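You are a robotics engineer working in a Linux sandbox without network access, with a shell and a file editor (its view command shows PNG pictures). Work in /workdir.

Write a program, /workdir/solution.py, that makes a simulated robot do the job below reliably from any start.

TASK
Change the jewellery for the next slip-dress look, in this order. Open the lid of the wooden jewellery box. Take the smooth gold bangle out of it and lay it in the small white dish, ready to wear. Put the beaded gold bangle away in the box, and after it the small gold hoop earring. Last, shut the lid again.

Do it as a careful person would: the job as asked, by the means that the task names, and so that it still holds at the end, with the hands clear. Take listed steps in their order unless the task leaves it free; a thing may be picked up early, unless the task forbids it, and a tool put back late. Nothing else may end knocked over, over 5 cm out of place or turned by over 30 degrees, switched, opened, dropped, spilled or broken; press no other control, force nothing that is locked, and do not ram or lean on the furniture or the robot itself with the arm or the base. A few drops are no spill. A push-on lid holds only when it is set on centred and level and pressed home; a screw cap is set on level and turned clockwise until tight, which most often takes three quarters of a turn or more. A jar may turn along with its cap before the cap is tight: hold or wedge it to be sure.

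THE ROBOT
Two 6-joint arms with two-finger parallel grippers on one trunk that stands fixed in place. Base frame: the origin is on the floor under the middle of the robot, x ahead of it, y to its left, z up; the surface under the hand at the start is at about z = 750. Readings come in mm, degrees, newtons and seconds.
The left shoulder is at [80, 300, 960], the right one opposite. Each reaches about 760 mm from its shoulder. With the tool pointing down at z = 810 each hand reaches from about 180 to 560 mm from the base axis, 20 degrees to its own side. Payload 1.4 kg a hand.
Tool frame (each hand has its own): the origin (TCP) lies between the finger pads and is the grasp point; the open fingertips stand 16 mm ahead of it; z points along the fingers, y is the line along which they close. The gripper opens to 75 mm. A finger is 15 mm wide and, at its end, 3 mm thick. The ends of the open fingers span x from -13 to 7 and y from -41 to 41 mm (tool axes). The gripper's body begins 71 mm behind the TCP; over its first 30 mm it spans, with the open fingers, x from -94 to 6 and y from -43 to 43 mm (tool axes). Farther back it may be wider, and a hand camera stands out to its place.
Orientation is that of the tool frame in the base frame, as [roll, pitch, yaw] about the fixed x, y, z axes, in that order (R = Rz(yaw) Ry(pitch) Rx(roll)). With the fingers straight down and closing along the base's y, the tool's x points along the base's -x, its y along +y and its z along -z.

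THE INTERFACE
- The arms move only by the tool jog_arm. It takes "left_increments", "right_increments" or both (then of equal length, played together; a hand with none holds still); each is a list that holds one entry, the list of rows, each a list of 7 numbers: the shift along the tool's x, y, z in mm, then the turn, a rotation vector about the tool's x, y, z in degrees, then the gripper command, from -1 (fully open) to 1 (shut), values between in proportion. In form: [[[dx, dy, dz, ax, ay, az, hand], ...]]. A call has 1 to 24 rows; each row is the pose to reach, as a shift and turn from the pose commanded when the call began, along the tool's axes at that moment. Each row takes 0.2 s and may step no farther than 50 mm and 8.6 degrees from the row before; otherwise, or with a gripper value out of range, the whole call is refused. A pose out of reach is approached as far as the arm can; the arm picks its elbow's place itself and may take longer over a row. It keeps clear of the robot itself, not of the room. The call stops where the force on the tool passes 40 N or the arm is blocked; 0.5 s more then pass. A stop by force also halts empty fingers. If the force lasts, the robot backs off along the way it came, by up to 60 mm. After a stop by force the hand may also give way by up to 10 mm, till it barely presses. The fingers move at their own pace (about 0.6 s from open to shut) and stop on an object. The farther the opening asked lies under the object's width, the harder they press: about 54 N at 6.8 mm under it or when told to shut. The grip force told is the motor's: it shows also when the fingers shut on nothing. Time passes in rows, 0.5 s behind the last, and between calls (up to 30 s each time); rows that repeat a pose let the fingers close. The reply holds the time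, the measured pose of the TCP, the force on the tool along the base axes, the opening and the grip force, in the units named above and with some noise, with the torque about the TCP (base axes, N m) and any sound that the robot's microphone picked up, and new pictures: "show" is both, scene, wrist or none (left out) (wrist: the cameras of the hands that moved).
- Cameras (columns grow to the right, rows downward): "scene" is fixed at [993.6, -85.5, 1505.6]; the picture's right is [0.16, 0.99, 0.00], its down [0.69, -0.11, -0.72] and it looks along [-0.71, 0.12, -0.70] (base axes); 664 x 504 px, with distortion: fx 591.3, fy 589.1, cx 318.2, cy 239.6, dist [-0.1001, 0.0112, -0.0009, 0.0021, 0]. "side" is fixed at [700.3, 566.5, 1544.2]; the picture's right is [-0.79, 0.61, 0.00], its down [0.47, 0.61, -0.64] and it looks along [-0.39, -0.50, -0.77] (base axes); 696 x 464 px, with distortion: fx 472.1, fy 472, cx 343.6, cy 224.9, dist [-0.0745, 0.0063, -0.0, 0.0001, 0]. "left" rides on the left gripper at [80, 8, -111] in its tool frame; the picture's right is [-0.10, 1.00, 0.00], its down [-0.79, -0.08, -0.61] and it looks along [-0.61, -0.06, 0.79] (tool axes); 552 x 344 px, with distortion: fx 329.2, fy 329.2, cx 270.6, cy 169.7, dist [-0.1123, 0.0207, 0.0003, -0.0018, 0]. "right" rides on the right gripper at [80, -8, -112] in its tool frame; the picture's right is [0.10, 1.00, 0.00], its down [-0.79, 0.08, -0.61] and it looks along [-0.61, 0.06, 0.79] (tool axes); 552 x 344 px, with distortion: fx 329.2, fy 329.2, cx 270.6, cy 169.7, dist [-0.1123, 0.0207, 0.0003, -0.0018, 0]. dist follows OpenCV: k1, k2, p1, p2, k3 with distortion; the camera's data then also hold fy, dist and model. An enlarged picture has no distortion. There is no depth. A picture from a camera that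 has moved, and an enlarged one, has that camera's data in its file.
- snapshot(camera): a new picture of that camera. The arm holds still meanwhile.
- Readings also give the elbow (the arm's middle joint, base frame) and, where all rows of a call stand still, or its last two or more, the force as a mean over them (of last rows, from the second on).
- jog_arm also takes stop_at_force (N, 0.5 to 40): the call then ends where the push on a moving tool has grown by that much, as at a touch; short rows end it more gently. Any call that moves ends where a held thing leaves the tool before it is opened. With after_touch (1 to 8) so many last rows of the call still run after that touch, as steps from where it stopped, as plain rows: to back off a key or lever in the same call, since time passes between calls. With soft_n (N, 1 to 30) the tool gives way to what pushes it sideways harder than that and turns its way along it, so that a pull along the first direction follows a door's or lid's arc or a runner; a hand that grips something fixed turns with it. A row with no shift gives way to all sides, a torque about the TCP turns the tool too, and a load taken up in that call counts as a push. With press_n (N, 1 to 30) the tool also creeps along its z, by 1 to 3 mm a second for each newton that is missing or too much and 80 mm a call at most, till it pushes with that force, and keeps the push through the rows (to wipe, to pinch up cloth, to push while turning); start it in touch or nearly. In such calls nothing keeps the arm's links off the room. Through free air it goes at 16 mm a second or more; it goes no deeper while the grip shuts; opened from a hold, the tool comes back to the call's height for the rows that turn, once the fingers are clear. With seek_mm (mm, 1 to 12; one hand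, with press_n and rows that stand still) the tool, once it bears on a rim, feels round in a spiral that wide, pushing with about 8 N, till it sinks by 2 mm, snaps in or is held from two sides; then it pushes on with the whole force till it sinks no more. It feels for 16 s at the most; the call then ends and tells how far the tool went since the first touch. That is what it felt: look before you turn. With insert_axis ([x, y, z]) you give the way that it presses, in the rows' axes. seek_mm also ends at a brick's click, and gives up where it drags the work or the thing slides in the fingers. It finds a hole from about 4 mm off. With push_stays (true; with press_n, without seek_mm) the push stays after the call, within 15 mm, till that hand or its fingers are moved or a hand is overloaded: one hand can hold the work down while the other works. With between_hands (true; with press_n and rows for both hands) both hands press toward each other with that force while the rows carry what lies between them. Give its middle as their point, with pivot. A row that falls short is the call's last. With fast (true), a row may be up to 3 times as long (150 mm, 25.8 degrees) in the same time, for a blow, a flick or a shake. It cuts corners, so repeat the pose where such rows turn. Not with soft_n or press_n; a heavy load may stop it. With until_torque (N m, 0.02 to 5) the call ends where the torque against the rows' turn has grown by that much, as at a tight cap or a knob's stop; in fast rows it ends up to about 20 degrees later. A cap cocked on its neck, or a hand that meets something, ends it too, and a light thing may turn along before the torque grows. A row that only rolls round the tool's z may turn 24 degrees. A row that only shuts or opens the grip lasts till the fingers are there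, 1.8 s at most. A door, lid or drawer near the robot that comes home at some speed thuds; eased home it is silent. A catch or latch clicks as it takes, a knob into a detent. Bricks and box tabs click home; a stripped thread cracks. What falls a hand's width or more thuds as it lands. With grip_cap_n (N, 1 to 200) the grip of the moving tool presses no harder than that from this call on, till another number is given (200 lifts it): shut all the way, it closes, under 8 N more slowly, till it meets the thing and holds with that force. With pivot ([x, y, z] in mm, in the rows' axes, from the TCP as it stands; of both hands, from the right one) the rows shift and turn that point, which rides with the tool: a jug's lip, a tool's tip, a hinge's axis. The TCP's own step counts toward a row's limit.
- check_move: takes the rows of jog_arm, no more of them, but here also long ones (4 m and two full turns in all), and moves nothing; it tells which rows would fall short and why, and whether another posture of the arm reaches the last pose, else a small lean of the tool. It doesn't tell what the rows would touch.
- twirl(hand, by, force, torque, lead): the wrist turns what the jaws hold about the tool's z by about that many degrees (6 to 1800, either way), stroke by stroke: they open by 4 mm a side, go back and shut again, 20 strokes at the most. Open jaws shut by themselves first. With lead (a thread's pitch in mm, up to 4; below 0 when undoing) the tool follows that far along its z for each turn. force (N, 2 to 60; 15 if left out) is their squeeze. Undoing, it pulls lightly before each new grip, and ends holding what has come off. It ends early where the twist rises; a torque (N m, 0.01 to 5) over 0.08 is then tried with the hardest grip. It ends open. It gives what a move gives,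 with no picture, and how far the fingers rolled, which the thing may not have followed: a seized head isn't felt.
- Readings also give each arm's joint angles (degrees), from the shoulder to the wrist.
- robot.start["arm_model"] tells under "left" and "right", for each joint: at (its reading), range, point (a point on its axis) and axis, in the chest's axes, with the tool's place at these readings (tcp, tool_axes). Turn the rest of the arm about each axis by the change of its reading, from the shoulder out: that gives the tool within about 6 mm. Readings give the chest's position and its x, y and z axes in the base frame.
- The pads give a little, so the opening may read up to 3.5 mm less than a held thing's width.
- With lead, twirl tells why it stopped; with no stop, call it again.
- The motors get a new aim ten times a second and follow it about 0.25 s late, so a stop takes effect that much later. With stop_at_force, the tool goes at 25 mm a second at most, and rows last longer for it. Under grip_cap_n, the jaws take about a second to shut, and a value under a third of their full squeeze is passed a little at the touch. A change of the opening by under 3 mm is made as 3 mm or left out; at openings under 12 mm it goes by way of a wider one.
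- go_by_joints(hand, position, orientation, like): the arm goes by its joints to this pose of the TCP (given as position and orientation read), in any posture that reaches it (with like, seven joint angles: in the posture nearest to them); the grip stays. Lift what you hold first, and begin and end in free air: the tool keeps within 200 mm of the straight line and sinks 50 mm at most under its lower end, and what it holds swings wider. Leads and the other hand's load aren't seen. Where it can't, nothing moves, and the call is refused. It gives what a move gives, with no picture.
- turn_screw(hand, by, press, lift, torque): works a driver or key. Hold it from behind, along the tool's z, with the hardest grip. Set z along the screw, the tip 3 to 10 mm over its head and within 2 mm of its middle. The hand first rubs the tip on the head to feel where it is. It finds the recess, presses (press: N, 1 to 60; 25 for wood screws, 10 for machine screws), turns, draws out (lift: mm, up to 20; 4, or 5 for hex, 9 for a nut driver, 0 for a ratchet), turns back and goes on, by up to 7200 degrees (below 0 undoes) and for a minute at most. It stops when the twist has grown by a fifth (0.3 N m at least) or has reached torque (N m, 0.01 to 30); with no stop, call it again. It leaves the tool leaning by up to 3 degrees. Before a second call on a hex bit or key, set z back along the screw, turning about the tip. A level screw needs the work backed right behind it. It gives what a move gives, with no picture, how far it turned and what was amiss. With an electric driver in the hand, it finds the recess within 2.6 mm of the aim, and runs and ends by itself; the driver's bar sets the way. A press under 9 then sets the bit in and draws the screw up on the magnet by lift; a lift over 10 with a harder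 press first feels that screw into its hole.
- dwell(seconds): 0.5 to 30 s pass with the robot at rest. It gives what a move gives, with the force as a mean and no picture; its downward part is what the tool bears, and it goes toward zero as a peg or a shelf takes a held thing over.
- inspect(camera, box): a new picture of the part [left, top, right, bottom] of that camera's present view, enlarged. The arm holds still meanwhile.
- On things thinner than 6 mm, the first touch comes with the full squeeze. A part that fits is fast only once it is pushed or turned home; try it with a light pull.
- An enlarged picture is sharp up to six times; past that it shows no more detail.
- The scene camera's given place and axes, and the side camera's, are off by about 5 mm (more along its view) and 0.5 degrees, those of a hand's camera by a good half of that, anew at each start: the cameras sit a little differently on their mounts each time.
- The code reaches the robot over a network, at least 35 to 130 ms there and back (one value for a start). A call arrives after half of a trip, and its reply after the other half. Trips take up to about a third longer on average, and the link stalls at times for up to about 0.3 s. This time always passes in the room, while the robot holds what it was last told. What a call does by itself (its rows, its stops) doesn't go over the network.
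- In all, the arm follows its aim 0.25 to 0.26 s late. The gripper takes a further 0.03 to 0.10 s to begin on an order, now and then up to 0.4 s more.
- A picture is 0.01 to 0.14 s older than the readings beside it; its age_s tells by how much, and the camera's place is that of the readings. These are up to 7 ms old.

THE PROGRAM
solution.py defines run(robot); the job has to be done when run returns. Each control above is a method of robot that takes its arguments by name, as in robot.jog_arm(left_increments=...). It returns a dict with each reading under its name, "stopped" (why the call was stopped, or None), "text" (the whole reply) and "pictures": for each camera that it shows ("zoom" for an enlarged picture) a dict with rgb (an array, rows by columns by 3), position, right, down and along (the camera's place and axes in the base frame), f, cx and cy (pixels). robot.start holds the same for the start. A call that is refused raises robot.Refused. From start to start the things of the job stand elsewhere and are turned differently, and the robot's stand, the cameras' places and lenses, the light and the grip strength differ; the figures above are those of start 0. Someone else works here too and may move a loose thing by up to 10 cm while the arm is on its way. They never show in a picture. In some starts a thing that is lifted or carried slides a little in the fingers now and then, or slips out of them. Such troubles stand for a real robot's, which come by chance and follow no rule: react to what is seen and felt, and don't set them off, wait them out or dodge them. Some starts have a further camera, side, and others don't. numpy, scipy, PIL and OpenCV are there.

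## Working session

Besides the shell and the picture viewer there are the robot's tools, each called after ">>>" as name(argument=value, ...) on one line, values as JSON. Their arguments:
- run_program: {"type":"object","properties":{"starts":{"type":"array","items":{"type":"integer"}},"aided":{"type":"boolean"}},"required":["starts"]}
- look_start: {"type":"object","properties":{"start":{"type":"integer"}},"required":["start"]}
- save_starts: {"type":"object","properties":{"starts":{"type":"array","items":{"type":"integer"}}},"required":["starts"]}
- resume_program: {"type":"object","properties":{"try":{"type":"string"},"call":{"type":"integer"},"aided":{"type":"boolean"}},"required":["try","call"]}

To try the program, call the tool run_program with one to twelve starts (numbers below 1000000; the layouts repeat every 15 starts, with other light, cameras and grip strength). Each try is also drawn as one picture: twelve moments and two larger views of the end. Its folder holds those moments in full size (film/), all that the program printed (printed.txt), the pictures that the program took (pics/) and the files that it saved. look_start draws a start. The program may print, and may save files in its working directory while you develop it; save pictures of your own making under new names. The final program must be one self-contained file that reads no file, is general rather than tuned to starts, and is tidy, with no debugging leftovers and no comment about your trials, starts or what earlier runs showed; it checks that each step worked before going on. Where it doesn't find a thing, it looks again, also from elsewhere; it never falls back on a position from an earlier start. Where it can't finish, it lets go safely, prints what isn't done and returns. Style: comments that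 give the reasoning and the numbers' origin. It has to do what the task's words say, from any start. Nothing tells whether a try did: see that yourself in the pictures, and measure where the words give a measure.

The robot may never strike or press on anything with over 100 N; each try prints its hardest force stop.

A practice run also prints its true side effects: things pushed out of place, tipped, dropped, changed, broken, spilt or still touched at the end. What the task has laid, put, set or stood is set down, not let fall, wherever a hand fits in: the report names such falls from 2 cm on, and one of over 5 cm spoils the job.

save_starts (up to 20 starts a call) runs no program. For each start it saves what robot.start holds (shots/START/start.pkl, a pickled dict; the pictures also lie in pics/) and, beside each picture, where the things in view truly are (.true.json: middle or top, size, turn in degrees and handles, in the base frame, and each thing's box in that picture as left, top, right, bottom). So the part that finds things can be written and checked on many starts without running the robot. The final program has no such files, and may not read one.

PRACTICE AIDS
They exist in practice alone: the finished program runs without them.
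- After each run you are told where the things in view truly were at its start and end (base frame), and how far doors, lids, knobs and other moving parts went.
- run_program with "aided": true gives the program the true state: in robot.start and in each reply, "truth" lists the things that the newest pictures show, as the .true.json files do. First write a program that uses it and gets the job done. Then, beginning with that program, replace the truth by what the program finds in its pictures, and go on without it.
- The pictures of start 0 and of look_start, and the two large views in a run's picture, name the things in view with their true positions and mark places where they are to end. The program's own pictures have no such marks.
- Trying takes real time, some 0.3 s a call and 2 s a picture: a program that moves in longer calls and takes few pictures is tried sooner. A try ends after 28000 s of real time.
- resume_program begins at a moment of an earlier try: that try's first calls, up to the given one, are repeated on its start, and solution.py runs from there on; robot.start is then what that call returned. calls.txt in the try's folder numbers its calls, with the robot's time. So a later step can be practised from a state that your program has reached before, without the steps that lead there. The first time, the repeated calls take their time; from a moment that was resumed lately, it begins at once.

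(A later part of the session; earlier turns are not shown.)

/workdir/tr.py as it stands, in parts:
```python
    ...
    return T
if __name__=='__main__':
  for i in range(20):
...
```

View /tmp/sheet_side.png

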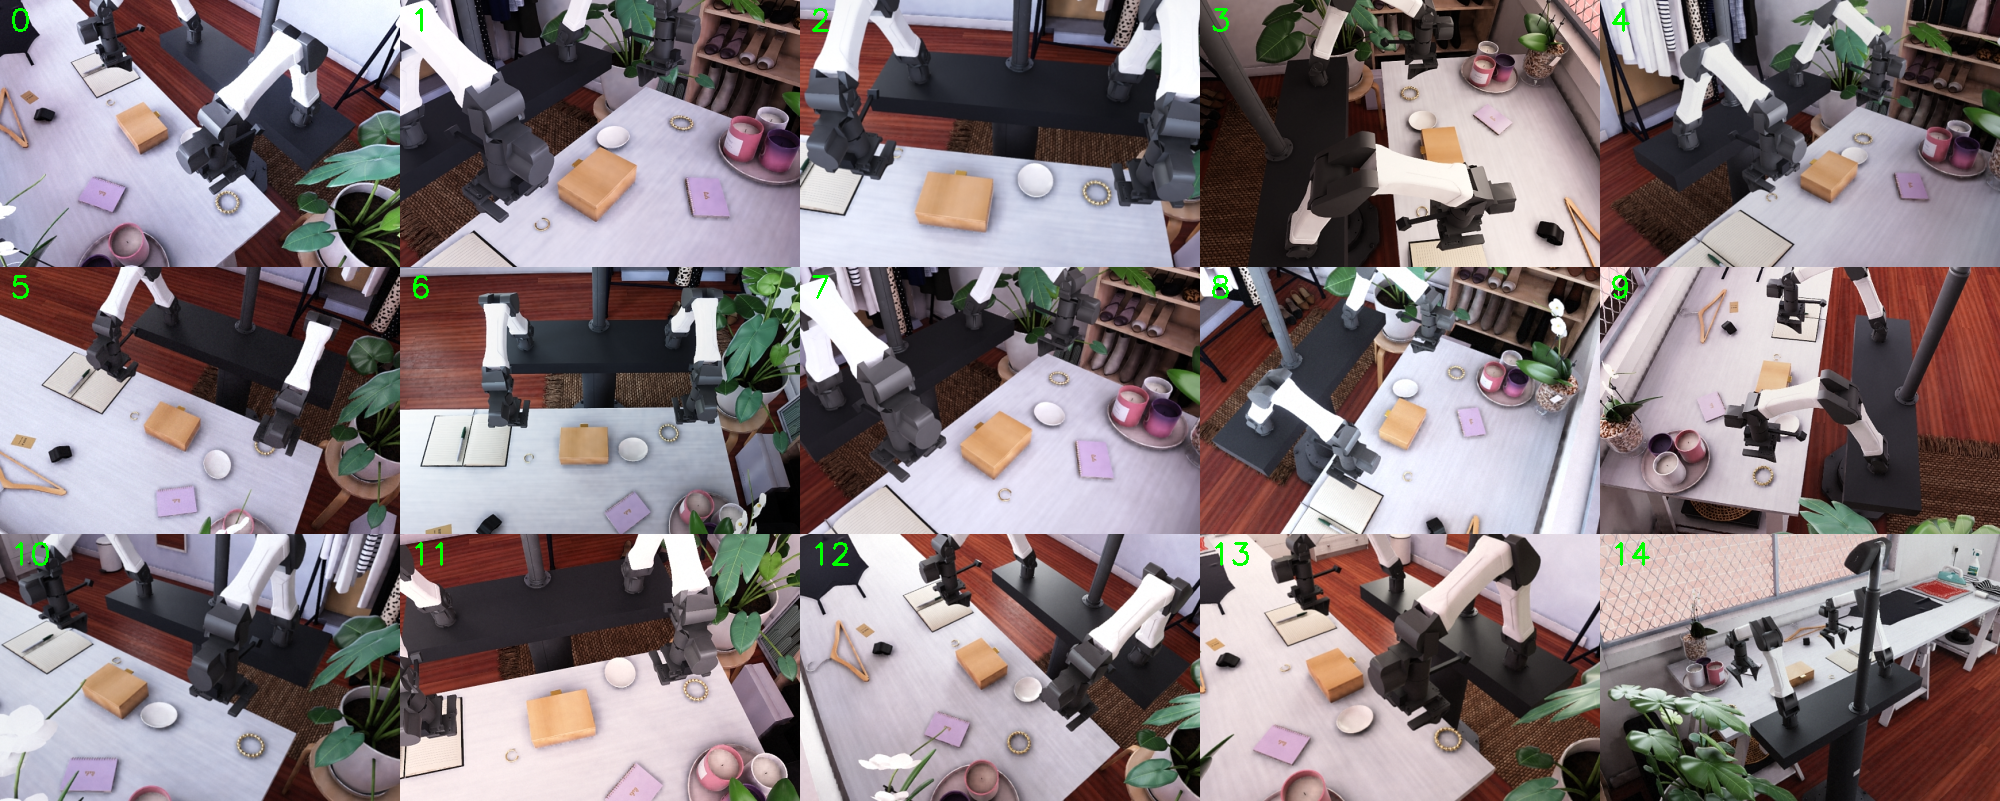

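View /tmp/sheet_right.png

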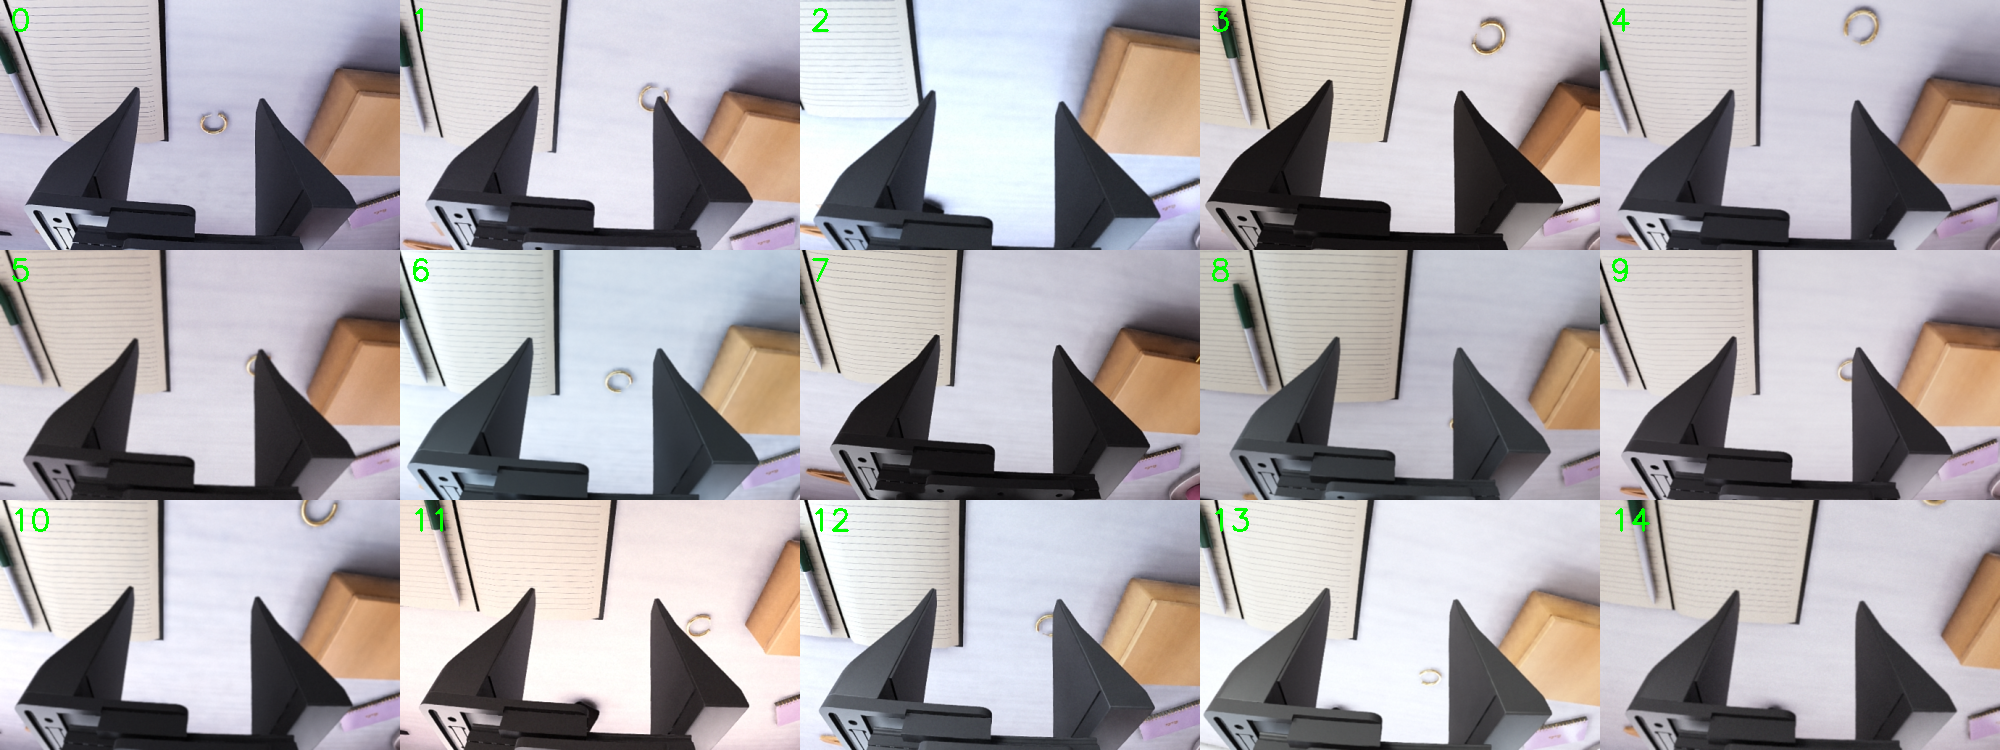

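```bash
mkdir -p /workdir/dev; cd /workdir; cat > dev/kin.py <<'E'
import numpy as np
from scipy.spatial.transform import Rotation as Rot
def rpy(o): return Rot.from_euler('xyz',o,degrees=True).as_matrix()
def rv(v): return Rot.from_rotvec(np.radians(v)).as_matrix()
def torv(R): return np.degrees(Rot.from_matrix(R).as_rotvec())
class Kin:
    def __init__(s,start,hand):
        m=start['arm_model'][hand]
        s.idx=[i for i,a in enumerate(m['axis']) if np.linalg.norm(a)>0.5]
        s.at=np.array(m['at'])[s.idx]; s.rng=np.array(m['range'])[s.idx]
        c=np.array([0,0,960.])
        s.pt=np.array(m['point'])[s.idx]+c
        s.ax=np.array(m['axis'])[s.idx]; s.ax/=np.linalg.norm(s.ax,axis=1)[:,None]
        s.tcp=np.array(m['tcp'])+c
        u,_,v=np.linalg.svd(np.array(m['tool_axes']).T); s.R=u@v
    def fk(s,q,jac=False):
        R=np.eye(3);t=np.zeros(3);A=[];P=[]
        for i in range(6):
            A.append(R@s.ax[i]);P.append(R@s.pt[i]+t)
            Ri=rv(s.ax[i]*(q[i]-s.at[i]))
            t=t+R@(s.pt[i]-Ri@s.pt[i]); R=R@Ri
        p=R@s.tcp+t; Rt=R@s.R
        if not jac: return p,Rt
        A=np.array(A);P=np.array(P)
        return p,Rt,np.vstack([np.cross(A,p-P).T*np.pi/180,A.T]),P
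    def ik(s,p,R,q=None):
        q=s.at.copy() if q is None else np.array(q,float)
        W=np.array([1,1,1,3,3,3.])
        for k in range(80):
            pp,RR,J,_=s.fk(q,True)
            e=np.r_[p-pp,torv(R@RR.T)]*W
            if np.abs(e).max()<0.02: break
            Jw=J*W[:,None]
            dq=np.linalg.solve(Jw.T@Jw+0.05*np.eye(6),Jw.T@e)
            dq*=min(1,15/np.abs(dq).max())
            q=np.clip(q+dq,s.rng[:,0],s.rng[:,1])
        return q,np.linalg.norm(e)
DOWN=np.diag([-1.,1,-1])
def ori(yaw,tilt=0,side=0):
    "yaw: heading of the camera's view; tilt: fingers swung forward"
    return rv([0,0,yaw])@rv([0,-tilt,0])@rv([side,0,0])@DOWN
E
cat > /tmp/a.py <<'E'
import sys; sys.path.insert(0,'/workdir/dev')
from kin import *
import pickle
np.set_printoptions(precision=2,suppress=True,linewidth=150)
for i in range(10):
    s=pickle.load(open(f'/workdir/shots/{i}/start.pkl','rb'))
    for h in('left','right'):
        R=rpy(s[h+'_orientation']);p=np.array(s[h+'_position']);c=s['pictures'][h]
        print(i,h,R.T@(c['position']-p),R.T@c['right']*100,R.T@c['along']*100, s[h+'_joint angles'])
k=Kin(s,'right')
for yaw in (0,30,60,90):
  for p in ([480,-10,770],[540,-10,770],[597,-218,766],[282,-322,766],[536,148,770]):
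    print(yaw,p,*k.ik(np.array(p),ori(yaw)))
E
python3 /tmp/a.py
```

```text
0 left [  81.21    7.52 -112.08] [-9.61 99.53  0.07] [-61.    -5.95  79.01] [-0.3, 26.7, 0.0, 93.2, 59.7, 89.6, -0.3]
0 right [  79.8    -7.81 -111.9 ] [ 9.79 99.52 -0.01] [-60.93   6.    79.07] [-0.3, 26.8, 0.0, 93.4, 59.9, 89.7, -0.3]
1 left [  79.48    7.62 -111.93] [-9.78 99.52  0.03] [-60.98  -6.02  79.02] [-0.3, 26.5, 0.0, 92.7, 61.3, 89.6, -0.3]
1 right [  79.78   -7.78 -111.43] [ 9.83 99.52  0.02] [-60.93   6.    79.06] [0.3, 26.8, 0.0, 93.4, 59.6, 90.4, -0.3]
2 left [  79.5     7.89 -111.86] [-9.84 99.52 -0.02] [-60.81  -6.    79.16] [0.3, 26.7, 0.0, 93.1, 60.1, 89.6, -0.4]
2 right [  79.82   -7.59 -111.78] [ 9.79 99.51 -0.1 ] [-60.7    6.05  79.24] [-0.3, 26.7, 0.0, 93.3, 59.7, 90.3, -0.3]
3 left [  80.33    7.07 -112.26] [-9.62 99.53  0.08] [-60.89  -5.95  79.1 ] [-0.2, 26.6, 0.0, 93.2, 59.9, 89.7, -0.3]
3 right [  79.59   -7.95 -112.1 ] [ 9.89 99.5   0.05] [-60.86   6.01  79.12] [0.3, 26.8, 0.0, 93.3, 59.8, 90.3, -0.3]
4 left [  79.4     8.62 -112.06] [-9.85 99.52  0.01] [-61.03  -6.06  78.99] [-0.3, 26.6, 0.0, 93.2, 59.9, 90.4, -0.2]
4 right [  80.02   -7.78 -111.91] [ 9.75 99.52 -0.  ] [-61.04   5.97  78.99] [-0.3, 26.7, 0.0, 93.3, 59.6, 90.4, -0.3]
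5 left [  80.08    7.25 -112.34] [-9.78 99.52  0.01] [-60.82  -5.98  79.15] [0.3, 26.8, 0.0, 93.3, 59.8, 90.3, -0.3]
5 right [  79.6    -8.19 -111.86] [ 9.7  99.53 -0.01] [-60.8    5.92  79.17] [-0.3, 26.8, 0.0, 93.3, 59.9, 90.3, -0.3]
6 left [  80.25    8.6  -112.32] [-9.8  99.51 -0.08] [-60.97  -5.93  79.05] [0.0, 26.7, 0.0, 93.3, 60.1, 89.6, -0.2]
6 right [  80.09   -7.84 -111.67] [ 9.69 99.53  0.  ] [-60.93   5.93  79.07] [0.3, 26.8, 0.0, 93.2, 59.7, 90.4, -0.3]
7 left [  79.42    7.62 -112.23] [-9.7  99.53  0.18] [-60.87  -6.08  79.11] [-0.3, 26.7, 0.0, 93.2, 59.8, 89.5, -0.3]
7 right [  79.96   -7.48 -111.64] [ 9.87 99.51  0.01] [-60.89   6.04  79.09] [0.3, 26.8, 0.0, 93.2, 59.9, 90.5, -0.3]
8 left [  80.31    6.89 -111.9 ] [-9.69 99.53  0.07] [-60.96  -6.    79.05] [0.0, 26.3, 0.0, 92.3, 62.2, 89.9, -0.2]
8 right [  79.76   -8.06 -111.62] [ 9.75 99.52  0.09] [-60.99   5.9   79.03] [0.0, 26.8, 0.0, 93.2, 59.6, 90.3, -0.4]
9 left [  80.32    8.81 -111.87] [-9.63 99.53 -0.08] [-60.83  -5.82  79.17] [-0.2, 26.7, 0.0, 93.2, 59.9, 89.7, -0.3]
9 right [  80.3    -7.91 -111.98] [ 9.86 99.51 -0.19] [-60.81   6.18  79.15] [-0.3, 26.8, 0.0, 93.3, 59.8, 89.7, -0.3]
0 [480, -10, 770] [31.99 81.34 19.95 76.97 89.99 32.17] 8.539693143937606
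0 [540, -10, 770] [28.91 86.78  8.95 76.64 89.98 29.6 ] 41.031913230569636
0 [597, -218, 766] [ 8.02 89.24  4.57 79.87 90.    8.18] 33.250516903843284
0 [282, -322, 766] [ -4.73  20.82 135.59  23.59  90.    -4.73] 0.0011822275018640181
0 [536, 148, 770] [40.68 88.24  7.65 66.74 90.15 42.77] 94.8977419874743
30 [480, -10, 770] [34.25 79.5  23.59 74.17 90.    4.29] 13.239414774109013
30 [540, -10, 770] [31.05 86.38  9.62 75.49 90.    1.08] 44.5419664374221
30 [597, -218, 766] [ 10.28  89.27   4.56  80.13  90.02 -20.1 ] 31.782711504859464
30 [282, -322, 766] [ -0.01  19.76 137.28  22.96  90.   -30.01] 0.0009814389294912425
30 [536, 148, 770] [42.4  88.96  5.82 66.6  90.06 13.15] 101.42052426236197
60 [480, -10, 770] [ 36.6   80.76  21.13  76.14  90.01 -23.55] 11.150672123820438
60 [540, -10, 770] [ 33.21  86.15  10.19  75.63  90.02 -27.46] 41.1833908098276
60 [597, -218, 766] [ 12.16  89.36   4.54  81.53  90.03 -48.46] 23.828884879170324
60 [282, -322, 766] [  3.77  17.33 141.1   21.58  90.   -56.23] 0.017573030785590193
60 [536, 148, 770] [ 44.34  90.06   3.64  66.98  89.92 -16.61] 99.71023816785765
90 [480, -10, 770] [ 38.49  84.39  13.77  81.39  90.01 -51.57] 1.6664646040686917
90 [540, -10, 770] [ 34.88  86.02  10.69  77.03  90.04 -56.07] 31.882645144630924
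90 [597, -218, 766] [ 13.21  81.81  20.13  76.09  90.03 -77.14] 11.535384170730508
90 [282, -322, 766] [  5.65  13.9  146.23  19.87  90.   -84.35] 0.011508835478493885
90 [536, 148, 770] [ 46.    91.12   2.    67.8   89.8  -46.43] 90.82449312807027
```

```bash
cd /workdir; cat > dev/lib.py <<'E'
import numpy as np, pickle, cv2, os
from kin import *
np.set_printoptions(precision=1,suppress=True,linewidth=160)
class Log:
    "records every reply"
    def __init__(s,robot): s.r=robot; s.start=robot.start; s.Refused=robot.Refused; s.L=[('start',{},robot.start)]
    def __getattr__(s,n):
        f=getattr(s.r,n)
        def g(**k):
            o=f(**k); s.L.append((n,k,o)); return o
        return g
    def save(s): pickle.dump(s.L,open('log.pkl','wb'))
class Arm:
    def __init__(s,robot,hand):
        s.robot=robot;s.h=hand;s.take(robot.start);s.g=-1
    def take(s,r):
        s.r=r;s.p=np.array(r[s.h+'_position']);s.R=rpy(r[s.h+'_orientation']);s.q=np.delete(r[s.h+'_joint angles'],2);s.F=np.array(r[s.h+'_contact_force'])
    def rel(s,dp,dr=(0,0,0),g=None,step=40,astep=7,hold=0,**k):
        if g is not None:s.g=g
        dp=s.R.T@np.array(dp,float);dr=s.R.T@np.array(dr,float)
        n=int(max(1,np.ceil(max(np.linalg.norm(dp)/step,np.linalg.norm(dr)/astep))))
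        rows=[[*(dp*i/n),*(dr*i/n),s.g] for i in range(1,n+1)]
        rows+=rows[-1:]*hold
        r=s.robot.jog_arm(**{s.h+'_increments':[[[float(x) for x in w] for w in rows]]},**k);s.take(r);return r
    def go(s,p,R=None,**k):
        R=s.R if R is None else R
        r=s.rel(np.array(p)-s.p,torv(R@s.R.T),**k)
        print(s.h,'t',r['time'],'to',np.array(p),'err',s.p-p,torv(s.R@R.T),'F',s.F,'q',s.q,r['stopped'])
        return r
E
cat > solution.py <<'E'
import sys; sys.path.insert(0,'/workdir/dev')
from lib import *
def run(robot):
    robot=Log(robot)
    try:
        print(os.getcwd())
        R=Arm(robot,'right');L=Arm(robot,'left')
        for i in range(3): r=R.go([380,-120,900],ori(20,0))
        print(r['text'])
        r=robot.snapshot(camera='right'); print(r['text'])
        for i in range(3): R.go([360,-70,850],ori(20,10))
        robot.snapshot(camera='right')
        for i in range(2): R.go([360,-60,810],ori(0,30))
        robot.snapshot(camera='right')
        for i in range(2): L.go([330,120,850],ori(-80,45))
        robot.snapshot(camera='left')
        r=R.rel([0,0,0],g=1,hold=3)
        robot.snapshot(camera='right')
        robot.snapshot(camera='left')
        r=robot.inspect(camera='scene',box=[200,200,380,380]); print(r['text'],{k:v for k,v in r['pictures']['zoom'].items() if k!='rgb'},r['pictures']['zoom']['rgb'].shape)
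        r=robot.inspect(camera='left',box=[176,72,376,272]); print(r['text'],{k:v for k,v in r['pictures']['zoom'].items() if k!='rgb'},r['pictures']['zoom']['rgb'].shape)
        print(r.get('truth'))
    finally: robot.save()
E
```

```text
(no output)
```

>>> run_program(starts=[0], aided=true)

```text
start 0: the program ran to its end; ended at 15 s after 19 calls; force stops 0; side effects: none; picture: runs/002_start0/film.png
truly, at the start (base frame, mm): jewellery box lid middle [479.0, -60.0, 804.0], turned to -0.0 degrees (shut 0.0, open 105.0); trinket dish top [350.0, 90.0, 754.0], turned -174.0 degrees; beaded bangle middle [414.0, 343.0, 755.0], turned -42.0 degrees; hoop earring middle [511.0, -277.0, 752.0], turned -162.0 degrees; notebook cover middle [440.0, -423.0, 757.0], turned to 0.0 degrees (shut 178.0, open 0.0); green pen middle [463.0, -514.0, 763.0], turned -1.0 degrees; trinket dish middle [350.0, 90.0, 759.0], turned -174.0 degrees; ribbon marker middle [305.0, -496.0, 733.0]; jewellery box middle [480.0, -60.0, 775.0], turned 0.0 degrees; open notebook middle [440.0, -575.0, 755.0], turned 0.0 degrees; scented candle middle [718.0, 297.0, 806.0], turned -40.0 degrees; soft leather tie belt middle [757.0, -362.0, 768.0], its own corners [[744.0, -378.0, 779.0], [769.0, -347.0, 776.0], [762.0, -343.0, 754.0], [737.0, -373.0, 754.0]], 8% lying open; scented candle middle [762.0, 392.0, 806.0], turned 0.0 degrees; round tray middle [775.0, 338.0, 757.0], turned 0.0 degrees; spiral notepad middle [713.0, 84.0, 754.0], turned -55.0 degrees; scented candle middle [815.0, 318.0, 800.0], turned -75.0 degrees
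truly, at the end (base frame, mm): jewellery box lid middle [479.0, -60.0, 804.0], turned to -0.0 degrees (shut 0.0, open 105.0); trinket dish top [350.0, 90.0, 754.0], turned -174.0 degrees; beaded bangle middle [414.0, 343.0, 755.0], turned -42.0 degrees; hoop earring middle [511.0, -277.0, 752.0], turned -162.0 degrees; trinket dish middle [350.0, 90.0, 759.0], turned -174.0 degrees; jewellery box middle [480.0, -60.0, 775.0], turned 0.0 degrees; notebook cover middle [440.0, -423.0, 757.0], turned to 0.0 degrees (shut 178.0, open 0.0); spiral notepad middle [713.0, 84.0, 754.0], turned -55.0 degrees; scented candle middle [718.0, 297.0, 806.0], turned -40.0 degrees; ribbon marker middle [305.0, -496.0, 733.0]
truly, parts that move: jewellery box lid turns from 0 (shut) to 105 (open) degrees: -0 at the start, -0 to -0 on the way, -0 at the end; notebook cover turns from 178 (shut) to 0 (open) degrees: 0 at the start, 0 to 0 on the way, 0 at the end
 14.9 109.7  38.7] None
right t 8.4 to [360 -60 810] err [0.7 0.6 2.4] [ 0.2 -0.5 -0.3] F [-0.2 -0.8  1.2] q [ 43.4  23.  119.3  14.5 110.4  39.5] None
left t 11.6 to [330 120 850] err [ 1.2  2.3 -0.4] [0.4 0.2 0.8] F [3.1 0.4 1.5] q [ 20.1   4.8 137.8  10.6  52.9 -49.8] None
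left t 12.4 to [330 120 850] err [ 0.1  0.8 -0.5] [ 0.2 -0.2  0. ] F [ 1.6 -0.2  0.5] q [ 20.4   4.8 137.9  10.5  52.6 -50.5] None
2.76 times; it has an f, cx and cy of its own {'position': array([ 993.6,  -85.5, 1505.6]), 'right': array([0.2, 1. , 0. ]), 'down': array([ 0.7, -0.1, -0.7]), 'along': array([-0.7,  0.1, -0.7]), 'f': 1633.9, 'cx': 411.4, 'cy': 110.3, 'age_s': 0.1} (504, 664, 3)
1.69 times; it has an f, cx and cy of its own {'position': array([313.6, 254.8, 872.8]), 'right': array([1. , 0.1, 0.1]), 'down': array([-0.1, -0.1,  1. ]), 'along': array([ 0.1, -1. , -0.1]), 'f': 557.2, 'cx': 265.9, 'cy': 169.2, 'age_s': 0.105} (347, 552, 3)
[{'name': 'jewellery box lid', 'centre': [479.0, -60.0, 804.0], 'handles': [[411.0, -60.0, 804.0]], 'moves': 'turns', 'axis': [0.0, 1.0, 0.0], 'pivot': [540.0, -60.0, 800.0], 'now': -0.0, 'shut_open': [0.0, 105.0]}, {'name': 'trinket dish', 'top': [350.0, 90.0, 754.0], 'size': [64.0, 55.0], 'yaw': -174.0}, {'name': 'beaded bangle', 'centre': [414.0, 343.0, 755.0], 'size': [83.0, 83.0, 14.0], 'yaw': -42.0, 'tilt': 0, 'foot_top_z': [748.0, 763.0]}, {'name': 'hoop earring', 'centre': [511.0, -277.0, 752.0], 'size': [35.0, 38.0, 6.0], 'yaw': -162.0, 'tilt': 0, 'foot_top_z': [749.0, 755.0]}, {'name': 'trinket dish', 'centre': [350.0, 90.0, 759.0], 'size': [108.0, 92.0, 18.0], 'yaw': -174.0, 'tilt': 0, 'foot_top_z': [750.0, 768.0]}, {'name': 'jewellery box', 'centre': [480.0, -60.0, 775.0], 'size': [120.0, 170.0, 50.0], 'yaw': 0.0, 'tilt': 0, 'foot_top_z': [750.0, 800.0]}, {'name': 'notebook cover', 'centre': [440.0, -423.0, 757.0], 'handles': [[440.0, -343.0, 754.0]], 'moves': 'turns', 'axis': [1.0, 0.0, 0.0], 'pivot': [440.0, -495.0, 764.0], 'now': 0.0, 'shut_open': [178.0, 0.0]}, {'name': 'spiral notepad', 'centre': [713.0, 84.0, 754.0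], 'size': [125.0, 88.0, 9.0], 'yaw': -55.0, 'tilt': 0, 'foot_top_z': [750.0, 759.0]}, {'name': 'scented candle', 'centre': [718.0, 297.0, 806.0], 'size': [88.0, 88.0, 100.0], 'yaw': -40.0, 'tilt': 0, 'foot_top_z': [756.0, 856.0]}, {'name': 'ribbon marker', 'centre': [305.0, -496.0, 733.0], 'corners': [[297.0, -496.0, 737.0], [297.0, -496.0, 737.0], [332.0, -497.0, 756.0], [332.0, -497.0, 756.0]], 'top_z': 756.0}]
```

```bash
cd /workdir/runs/002_start0; ls . pics; cut -c1-220 printed.txt | head -60; cat calls.txt | cut -c1-150 | head -5
cat > /workdir/dev/mont.py <<'E'
import sys,cv2,numpy as np,os
def mont(files,out='/tmp/m.png',nc=3,w=552):
    ims=[]
    for f in files:
        im=cv2.imread(f) if isinstance(f,str) else f
        if im.shape[1]!=w: im=cv2.resize(im,(w,int(im.shape[0]*w/im.shape[1])),interpolation=cv2.INTER_AREA if im.shape[1]>w else cv2.INTER_CUBIC)
        if isinstance(f,str): cv2.putText(im,os.path.basename(f)[:-4],(5,15),0,.5,(0,255,0),1)
        ims.append(im)
    rows=[]
    for k in range(0,len(ims),nc):
        r=ims[k:k+nc];H=max(i.shape[0] for i in r)
        r=[np.pad(i,((0,H-i.shape[0]),(0,0),(0,0))) for i in r]+[np.zeros((H,w,3),np.uint8)]*(nc-len(r))
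        rows.append(np.hstack(r))
    cv2.imwrite(out,np.vstack(rows))
if __name__=='__main__':
    a=sys.argv[1:];nc=3;w=552
    if a[0].isdigit(): nc=int(a.pop(0))
    if a[0].isdigit(): w=int(a.pop(0))
    mont(a,nc=nc,w=w)
E
python3 /workdir/dev/mont.py $(ls pics/*.png | grep -v 000_)
```

```text
.:
calls.txt
film
film.png
log.pkl
pics
printed.txt
solution.py

pics:
000_left.json
000_left.png
000_right.json
000_right.png
000_scene.json
000_scene.png
000_side.json
000_side.png
004_right.json
004_right.png
009_right.json
009_right.png
012_right.json
012_right.png
016_left.json
016_left.png
018_right.json
018_right.png
019_left.json
019_left.png
020_zoom.json
020_zoom.png
021_zoom.json
021_zoom.png
/workdir/runs/002_start0
right t 1.6 to [ 380 -120  900] err [0.8 0.2 2. ] [ 0.6 -0.3  0.2] F [3.1 0.4 0.5] q [28.2 32.1 81.  66.3 89.6  8. ] None
right t 2.4 to [ 380 -120  900] err [-1.  -0.3  0.5] [ 0.2  0.2 -0.1] F [-3.6 -2.6 -1.8] q [28.3 32.4 81.  66.7 89.7  8.4] None
right t 3.2 to [ 380 -120  900] err [ 0.4 -1.  -0.4] [-0.4  0.3  0. ] F [-4.3 -3.5 -0.4] q [28.3 32.9 80.5 67.  90.2  8.3] None
time: 3.2
left_position: [398.4, 301.0, 884.9]
left_orientation: [-179.6, 0.3, -179.9]
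left_contact_force: [1.3, 1.1, -0.6]
left_wrist_torque: [0.02, 0.0, 0.0]
left_opening: 75.1
left_finger_force: 0.0
left_joint angles: [-0.4, 26.7, 0.0, 93.2, 59.7, 89.6, -0.3]
left_elbow: [199.1, 300.8, 1196.0]
right_position: [380.4, -121.0, 899.6]
right_orientation: [-179.7, -0.4, -160.0]
right_contact_force: [-4.3, -3.5, -0.4]
right_wrist_torque: [0.08, -0.02, 0.01]
right_opening: 75.1
right_finger_force: 0.2
right_joint angles: [28.3, 32.9, 0.0, 80.5, 67.0, 90.2, 8.3]
right_elbow: [204.0, -222.0, 1182.0]
right joints allow a turn about the tool's z of: [110.0, -130.0]
chest position: [0.0, -0.1, 960.0]
chest axes: [[1.0, 0.0, 0.0], [0.0, 1.0, 0.0], [0.0, 0.0, 1.0]]
taken
right t 4.3 to [360 -70 850] err [-0.4 -0.2 -4.2] [-0.4  0.3  0.1] F [6.5 4.8 0.1] q [36.9 29.4 97.7 43.8 93.  16.5] None
right t 5.1 to [360 -70 850] err [-1.4 -0.3 -4.1] [-0.4  0.5 -0.1] F [ 1.3  0.4 -1.7] q [36.9 29.3 97.8 44.  93.  16.8] None
right t 5.9 to [360 -70 850] err [-0.5 -0.4  0. ] [-0.   0.1 -0.2] F [ 2.5  1.1 -2.9] q [36.8 28.6 97.8 44.  92.9 16.8] None
right t 7.6 to [360 -60 810] err [2.9 1.6 4.7] [ 0.4 -0.3  0.4] F [1.9 0.7 0.5] q [ 43.1  22.9 118.7  14.9 109.7  38.7] None
right t 8.4 to [360 -60 810] err [0.7 0.6 2.4] [ 0.2 -0.5 -0.3] F [-0.2 -0.8  1.2] q [ 43.4  23.  119.3  14.5 110.4  39.5] None
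left t 11.6 to [330 120 850] err [ 1.2  2.3 -0.4] [0.4 0.2 0.8] F [3.1 0.4 1.5] q [ 20.1   4.8 137.8  10.6  52.9 -49.8] None
left t 12.4 to [330 120 850] err [ 0.1  0.8 -0.5] [ 0.2 -0.2  0. ] F [ 1.6 -0.2  0.5] q [ 20.4   4.8 137.9  10.5  52.6 -50.5] None
2.76 times; it has an f, cx and cy of its own {'position': array([ 993.6,  -85.5, 1505.6]), 'right': array([0.2, 1. , 0. ]), 'down': array([ 0.7, -0.1, -0.7]), 'along': array([-0.7,  0.1, -0.7]), 'f': 1633.9, 'cx': 411.4
1.69 times; it has an f, cx and cy of its own {'position': array([313.6, 254.8, 872.8]), 'right': array([1. , 0.1, 0.1]), 'down': array([-0.1, -0.1,  1. ]), 'along': array([ 0.1, -1. , -0.1]), 'f': 557.2, 'cx': 265.9, 'c
[{'name': 'jewellery box lid', 'centre': [479.0, -60.0, 804.0], 'handles': [[411.0, -60.0, 804.0]], 'moves': 'turns', 'axis': [0.0, 1.0, 0.0], 'pivot': [540.0, -60.0, 800.0], 'now': -0.0, 'shut_open': [0.0, 105.0]}, {'na
1 1.6 s jog_arm
2 2.4 s jog_arm
3 3.2 s jog_arm
4 3.3 s snapshot
5 4.3 s jog_arm
```

View /tmp/m.png

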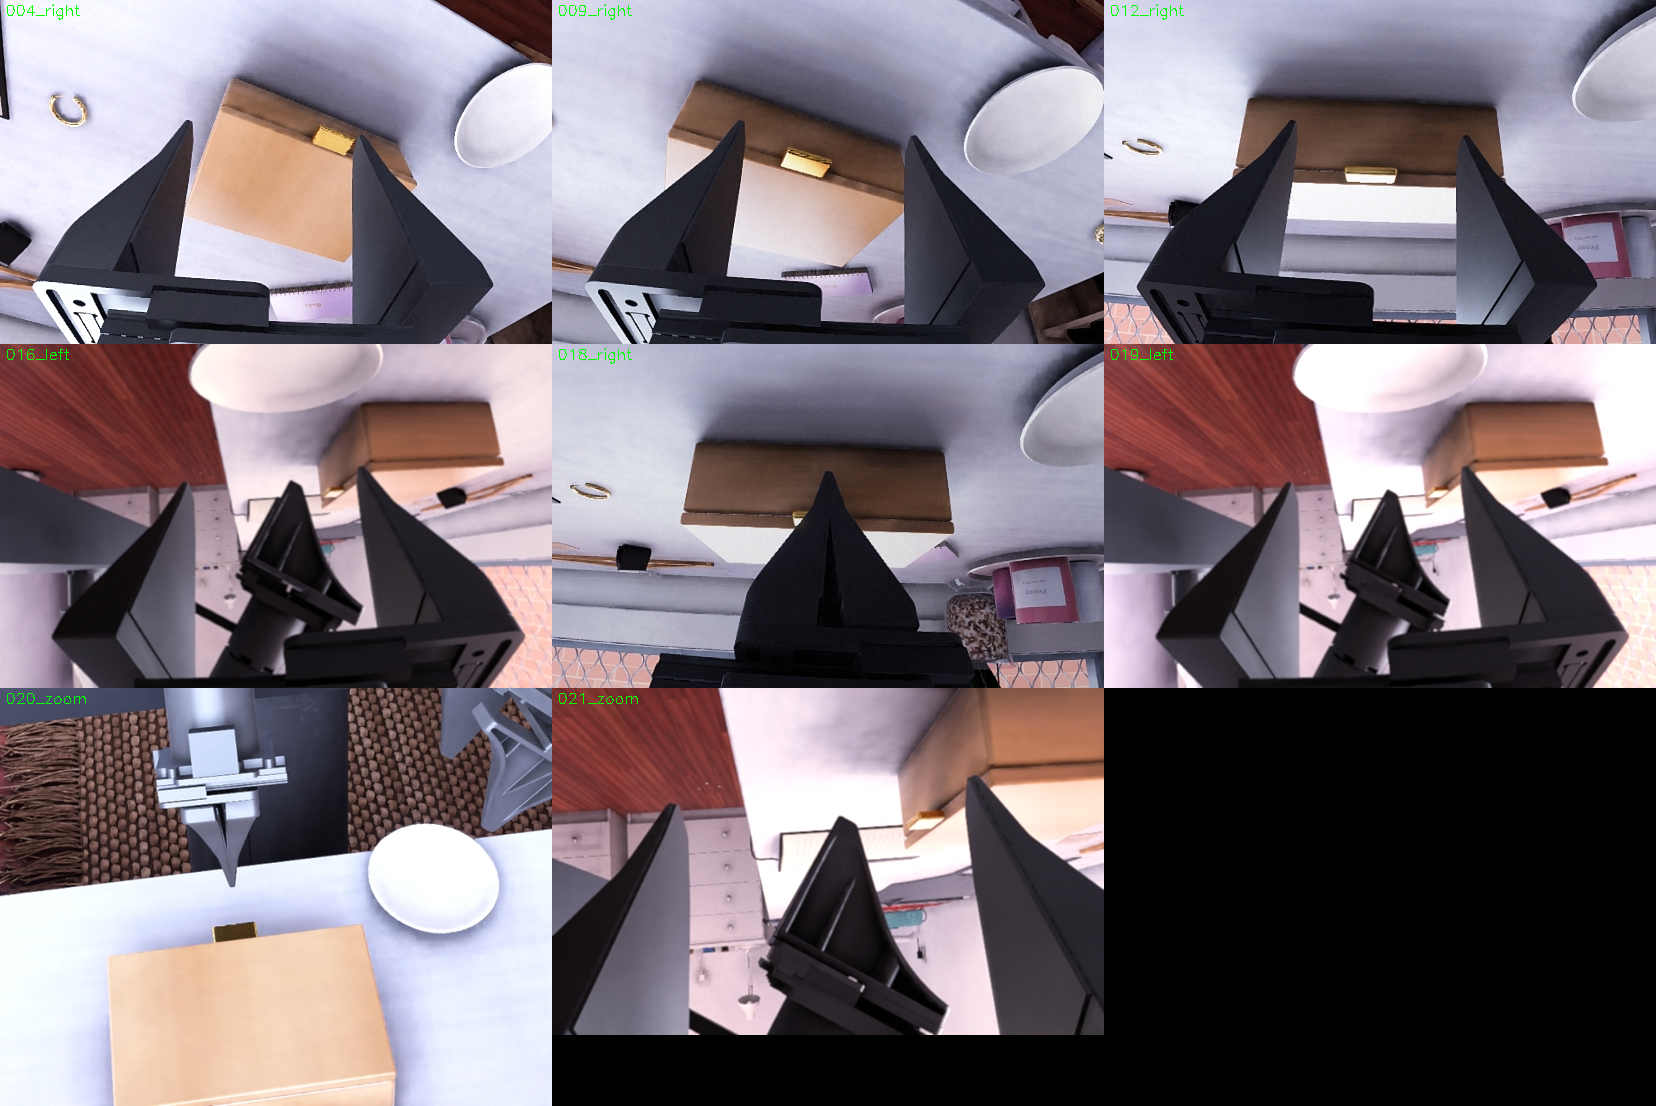

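```bash
cd /workdir; cat > solution.py <<'E'
import sys; sys.path.insert(0,'/workdir/dev')
from lib import *
CAM=np.array([80,0,-112.]);AL=np.array([-.61,0,.79])
def run(robot):
    robot=Log(robot)
    try:
        rng=np.random.default_rng(1)
        box=[t for t in robot.start['truth'] if t['name']=='jewellery box'][0]['centre']
        for h,sg in(('right',1),('left',-1)):
            A=Arm(robot,h);K=Kin(robot.start,h);p0,R0=A.p,A.R
            A.go(p0+[0,0,40],R0)
            n=0
            while n<22:
                R=ori(sg*rng.uniform(-25,75),rng.uniform(-20,28),rng.uniform(-15,15))
                d=R@(AL+[rng.uniform(.05,.25),rng.uniform(-.15,.15),0]);d/=np.linalg.norm(d)
                p=np.array(box)-d*rng.uniform(230,380)-R@CAM
                if p[2]<880 or p[0]<260 or p[1]*sg>60: continue
                q,e=K.ik(p,R)
                if e>.1 or (q-K.rng[:,0]).min()<6 or (K.rng[:,1]-q).min()<6 or q[2]<20: continue
                n+=1
                A.go(p,R,hold=2)
                robot.snapshot(camera=h)
            A.go(p0+[0,0,40],R0)
    finally: robot.save()
E
```

```text
(no output)
```

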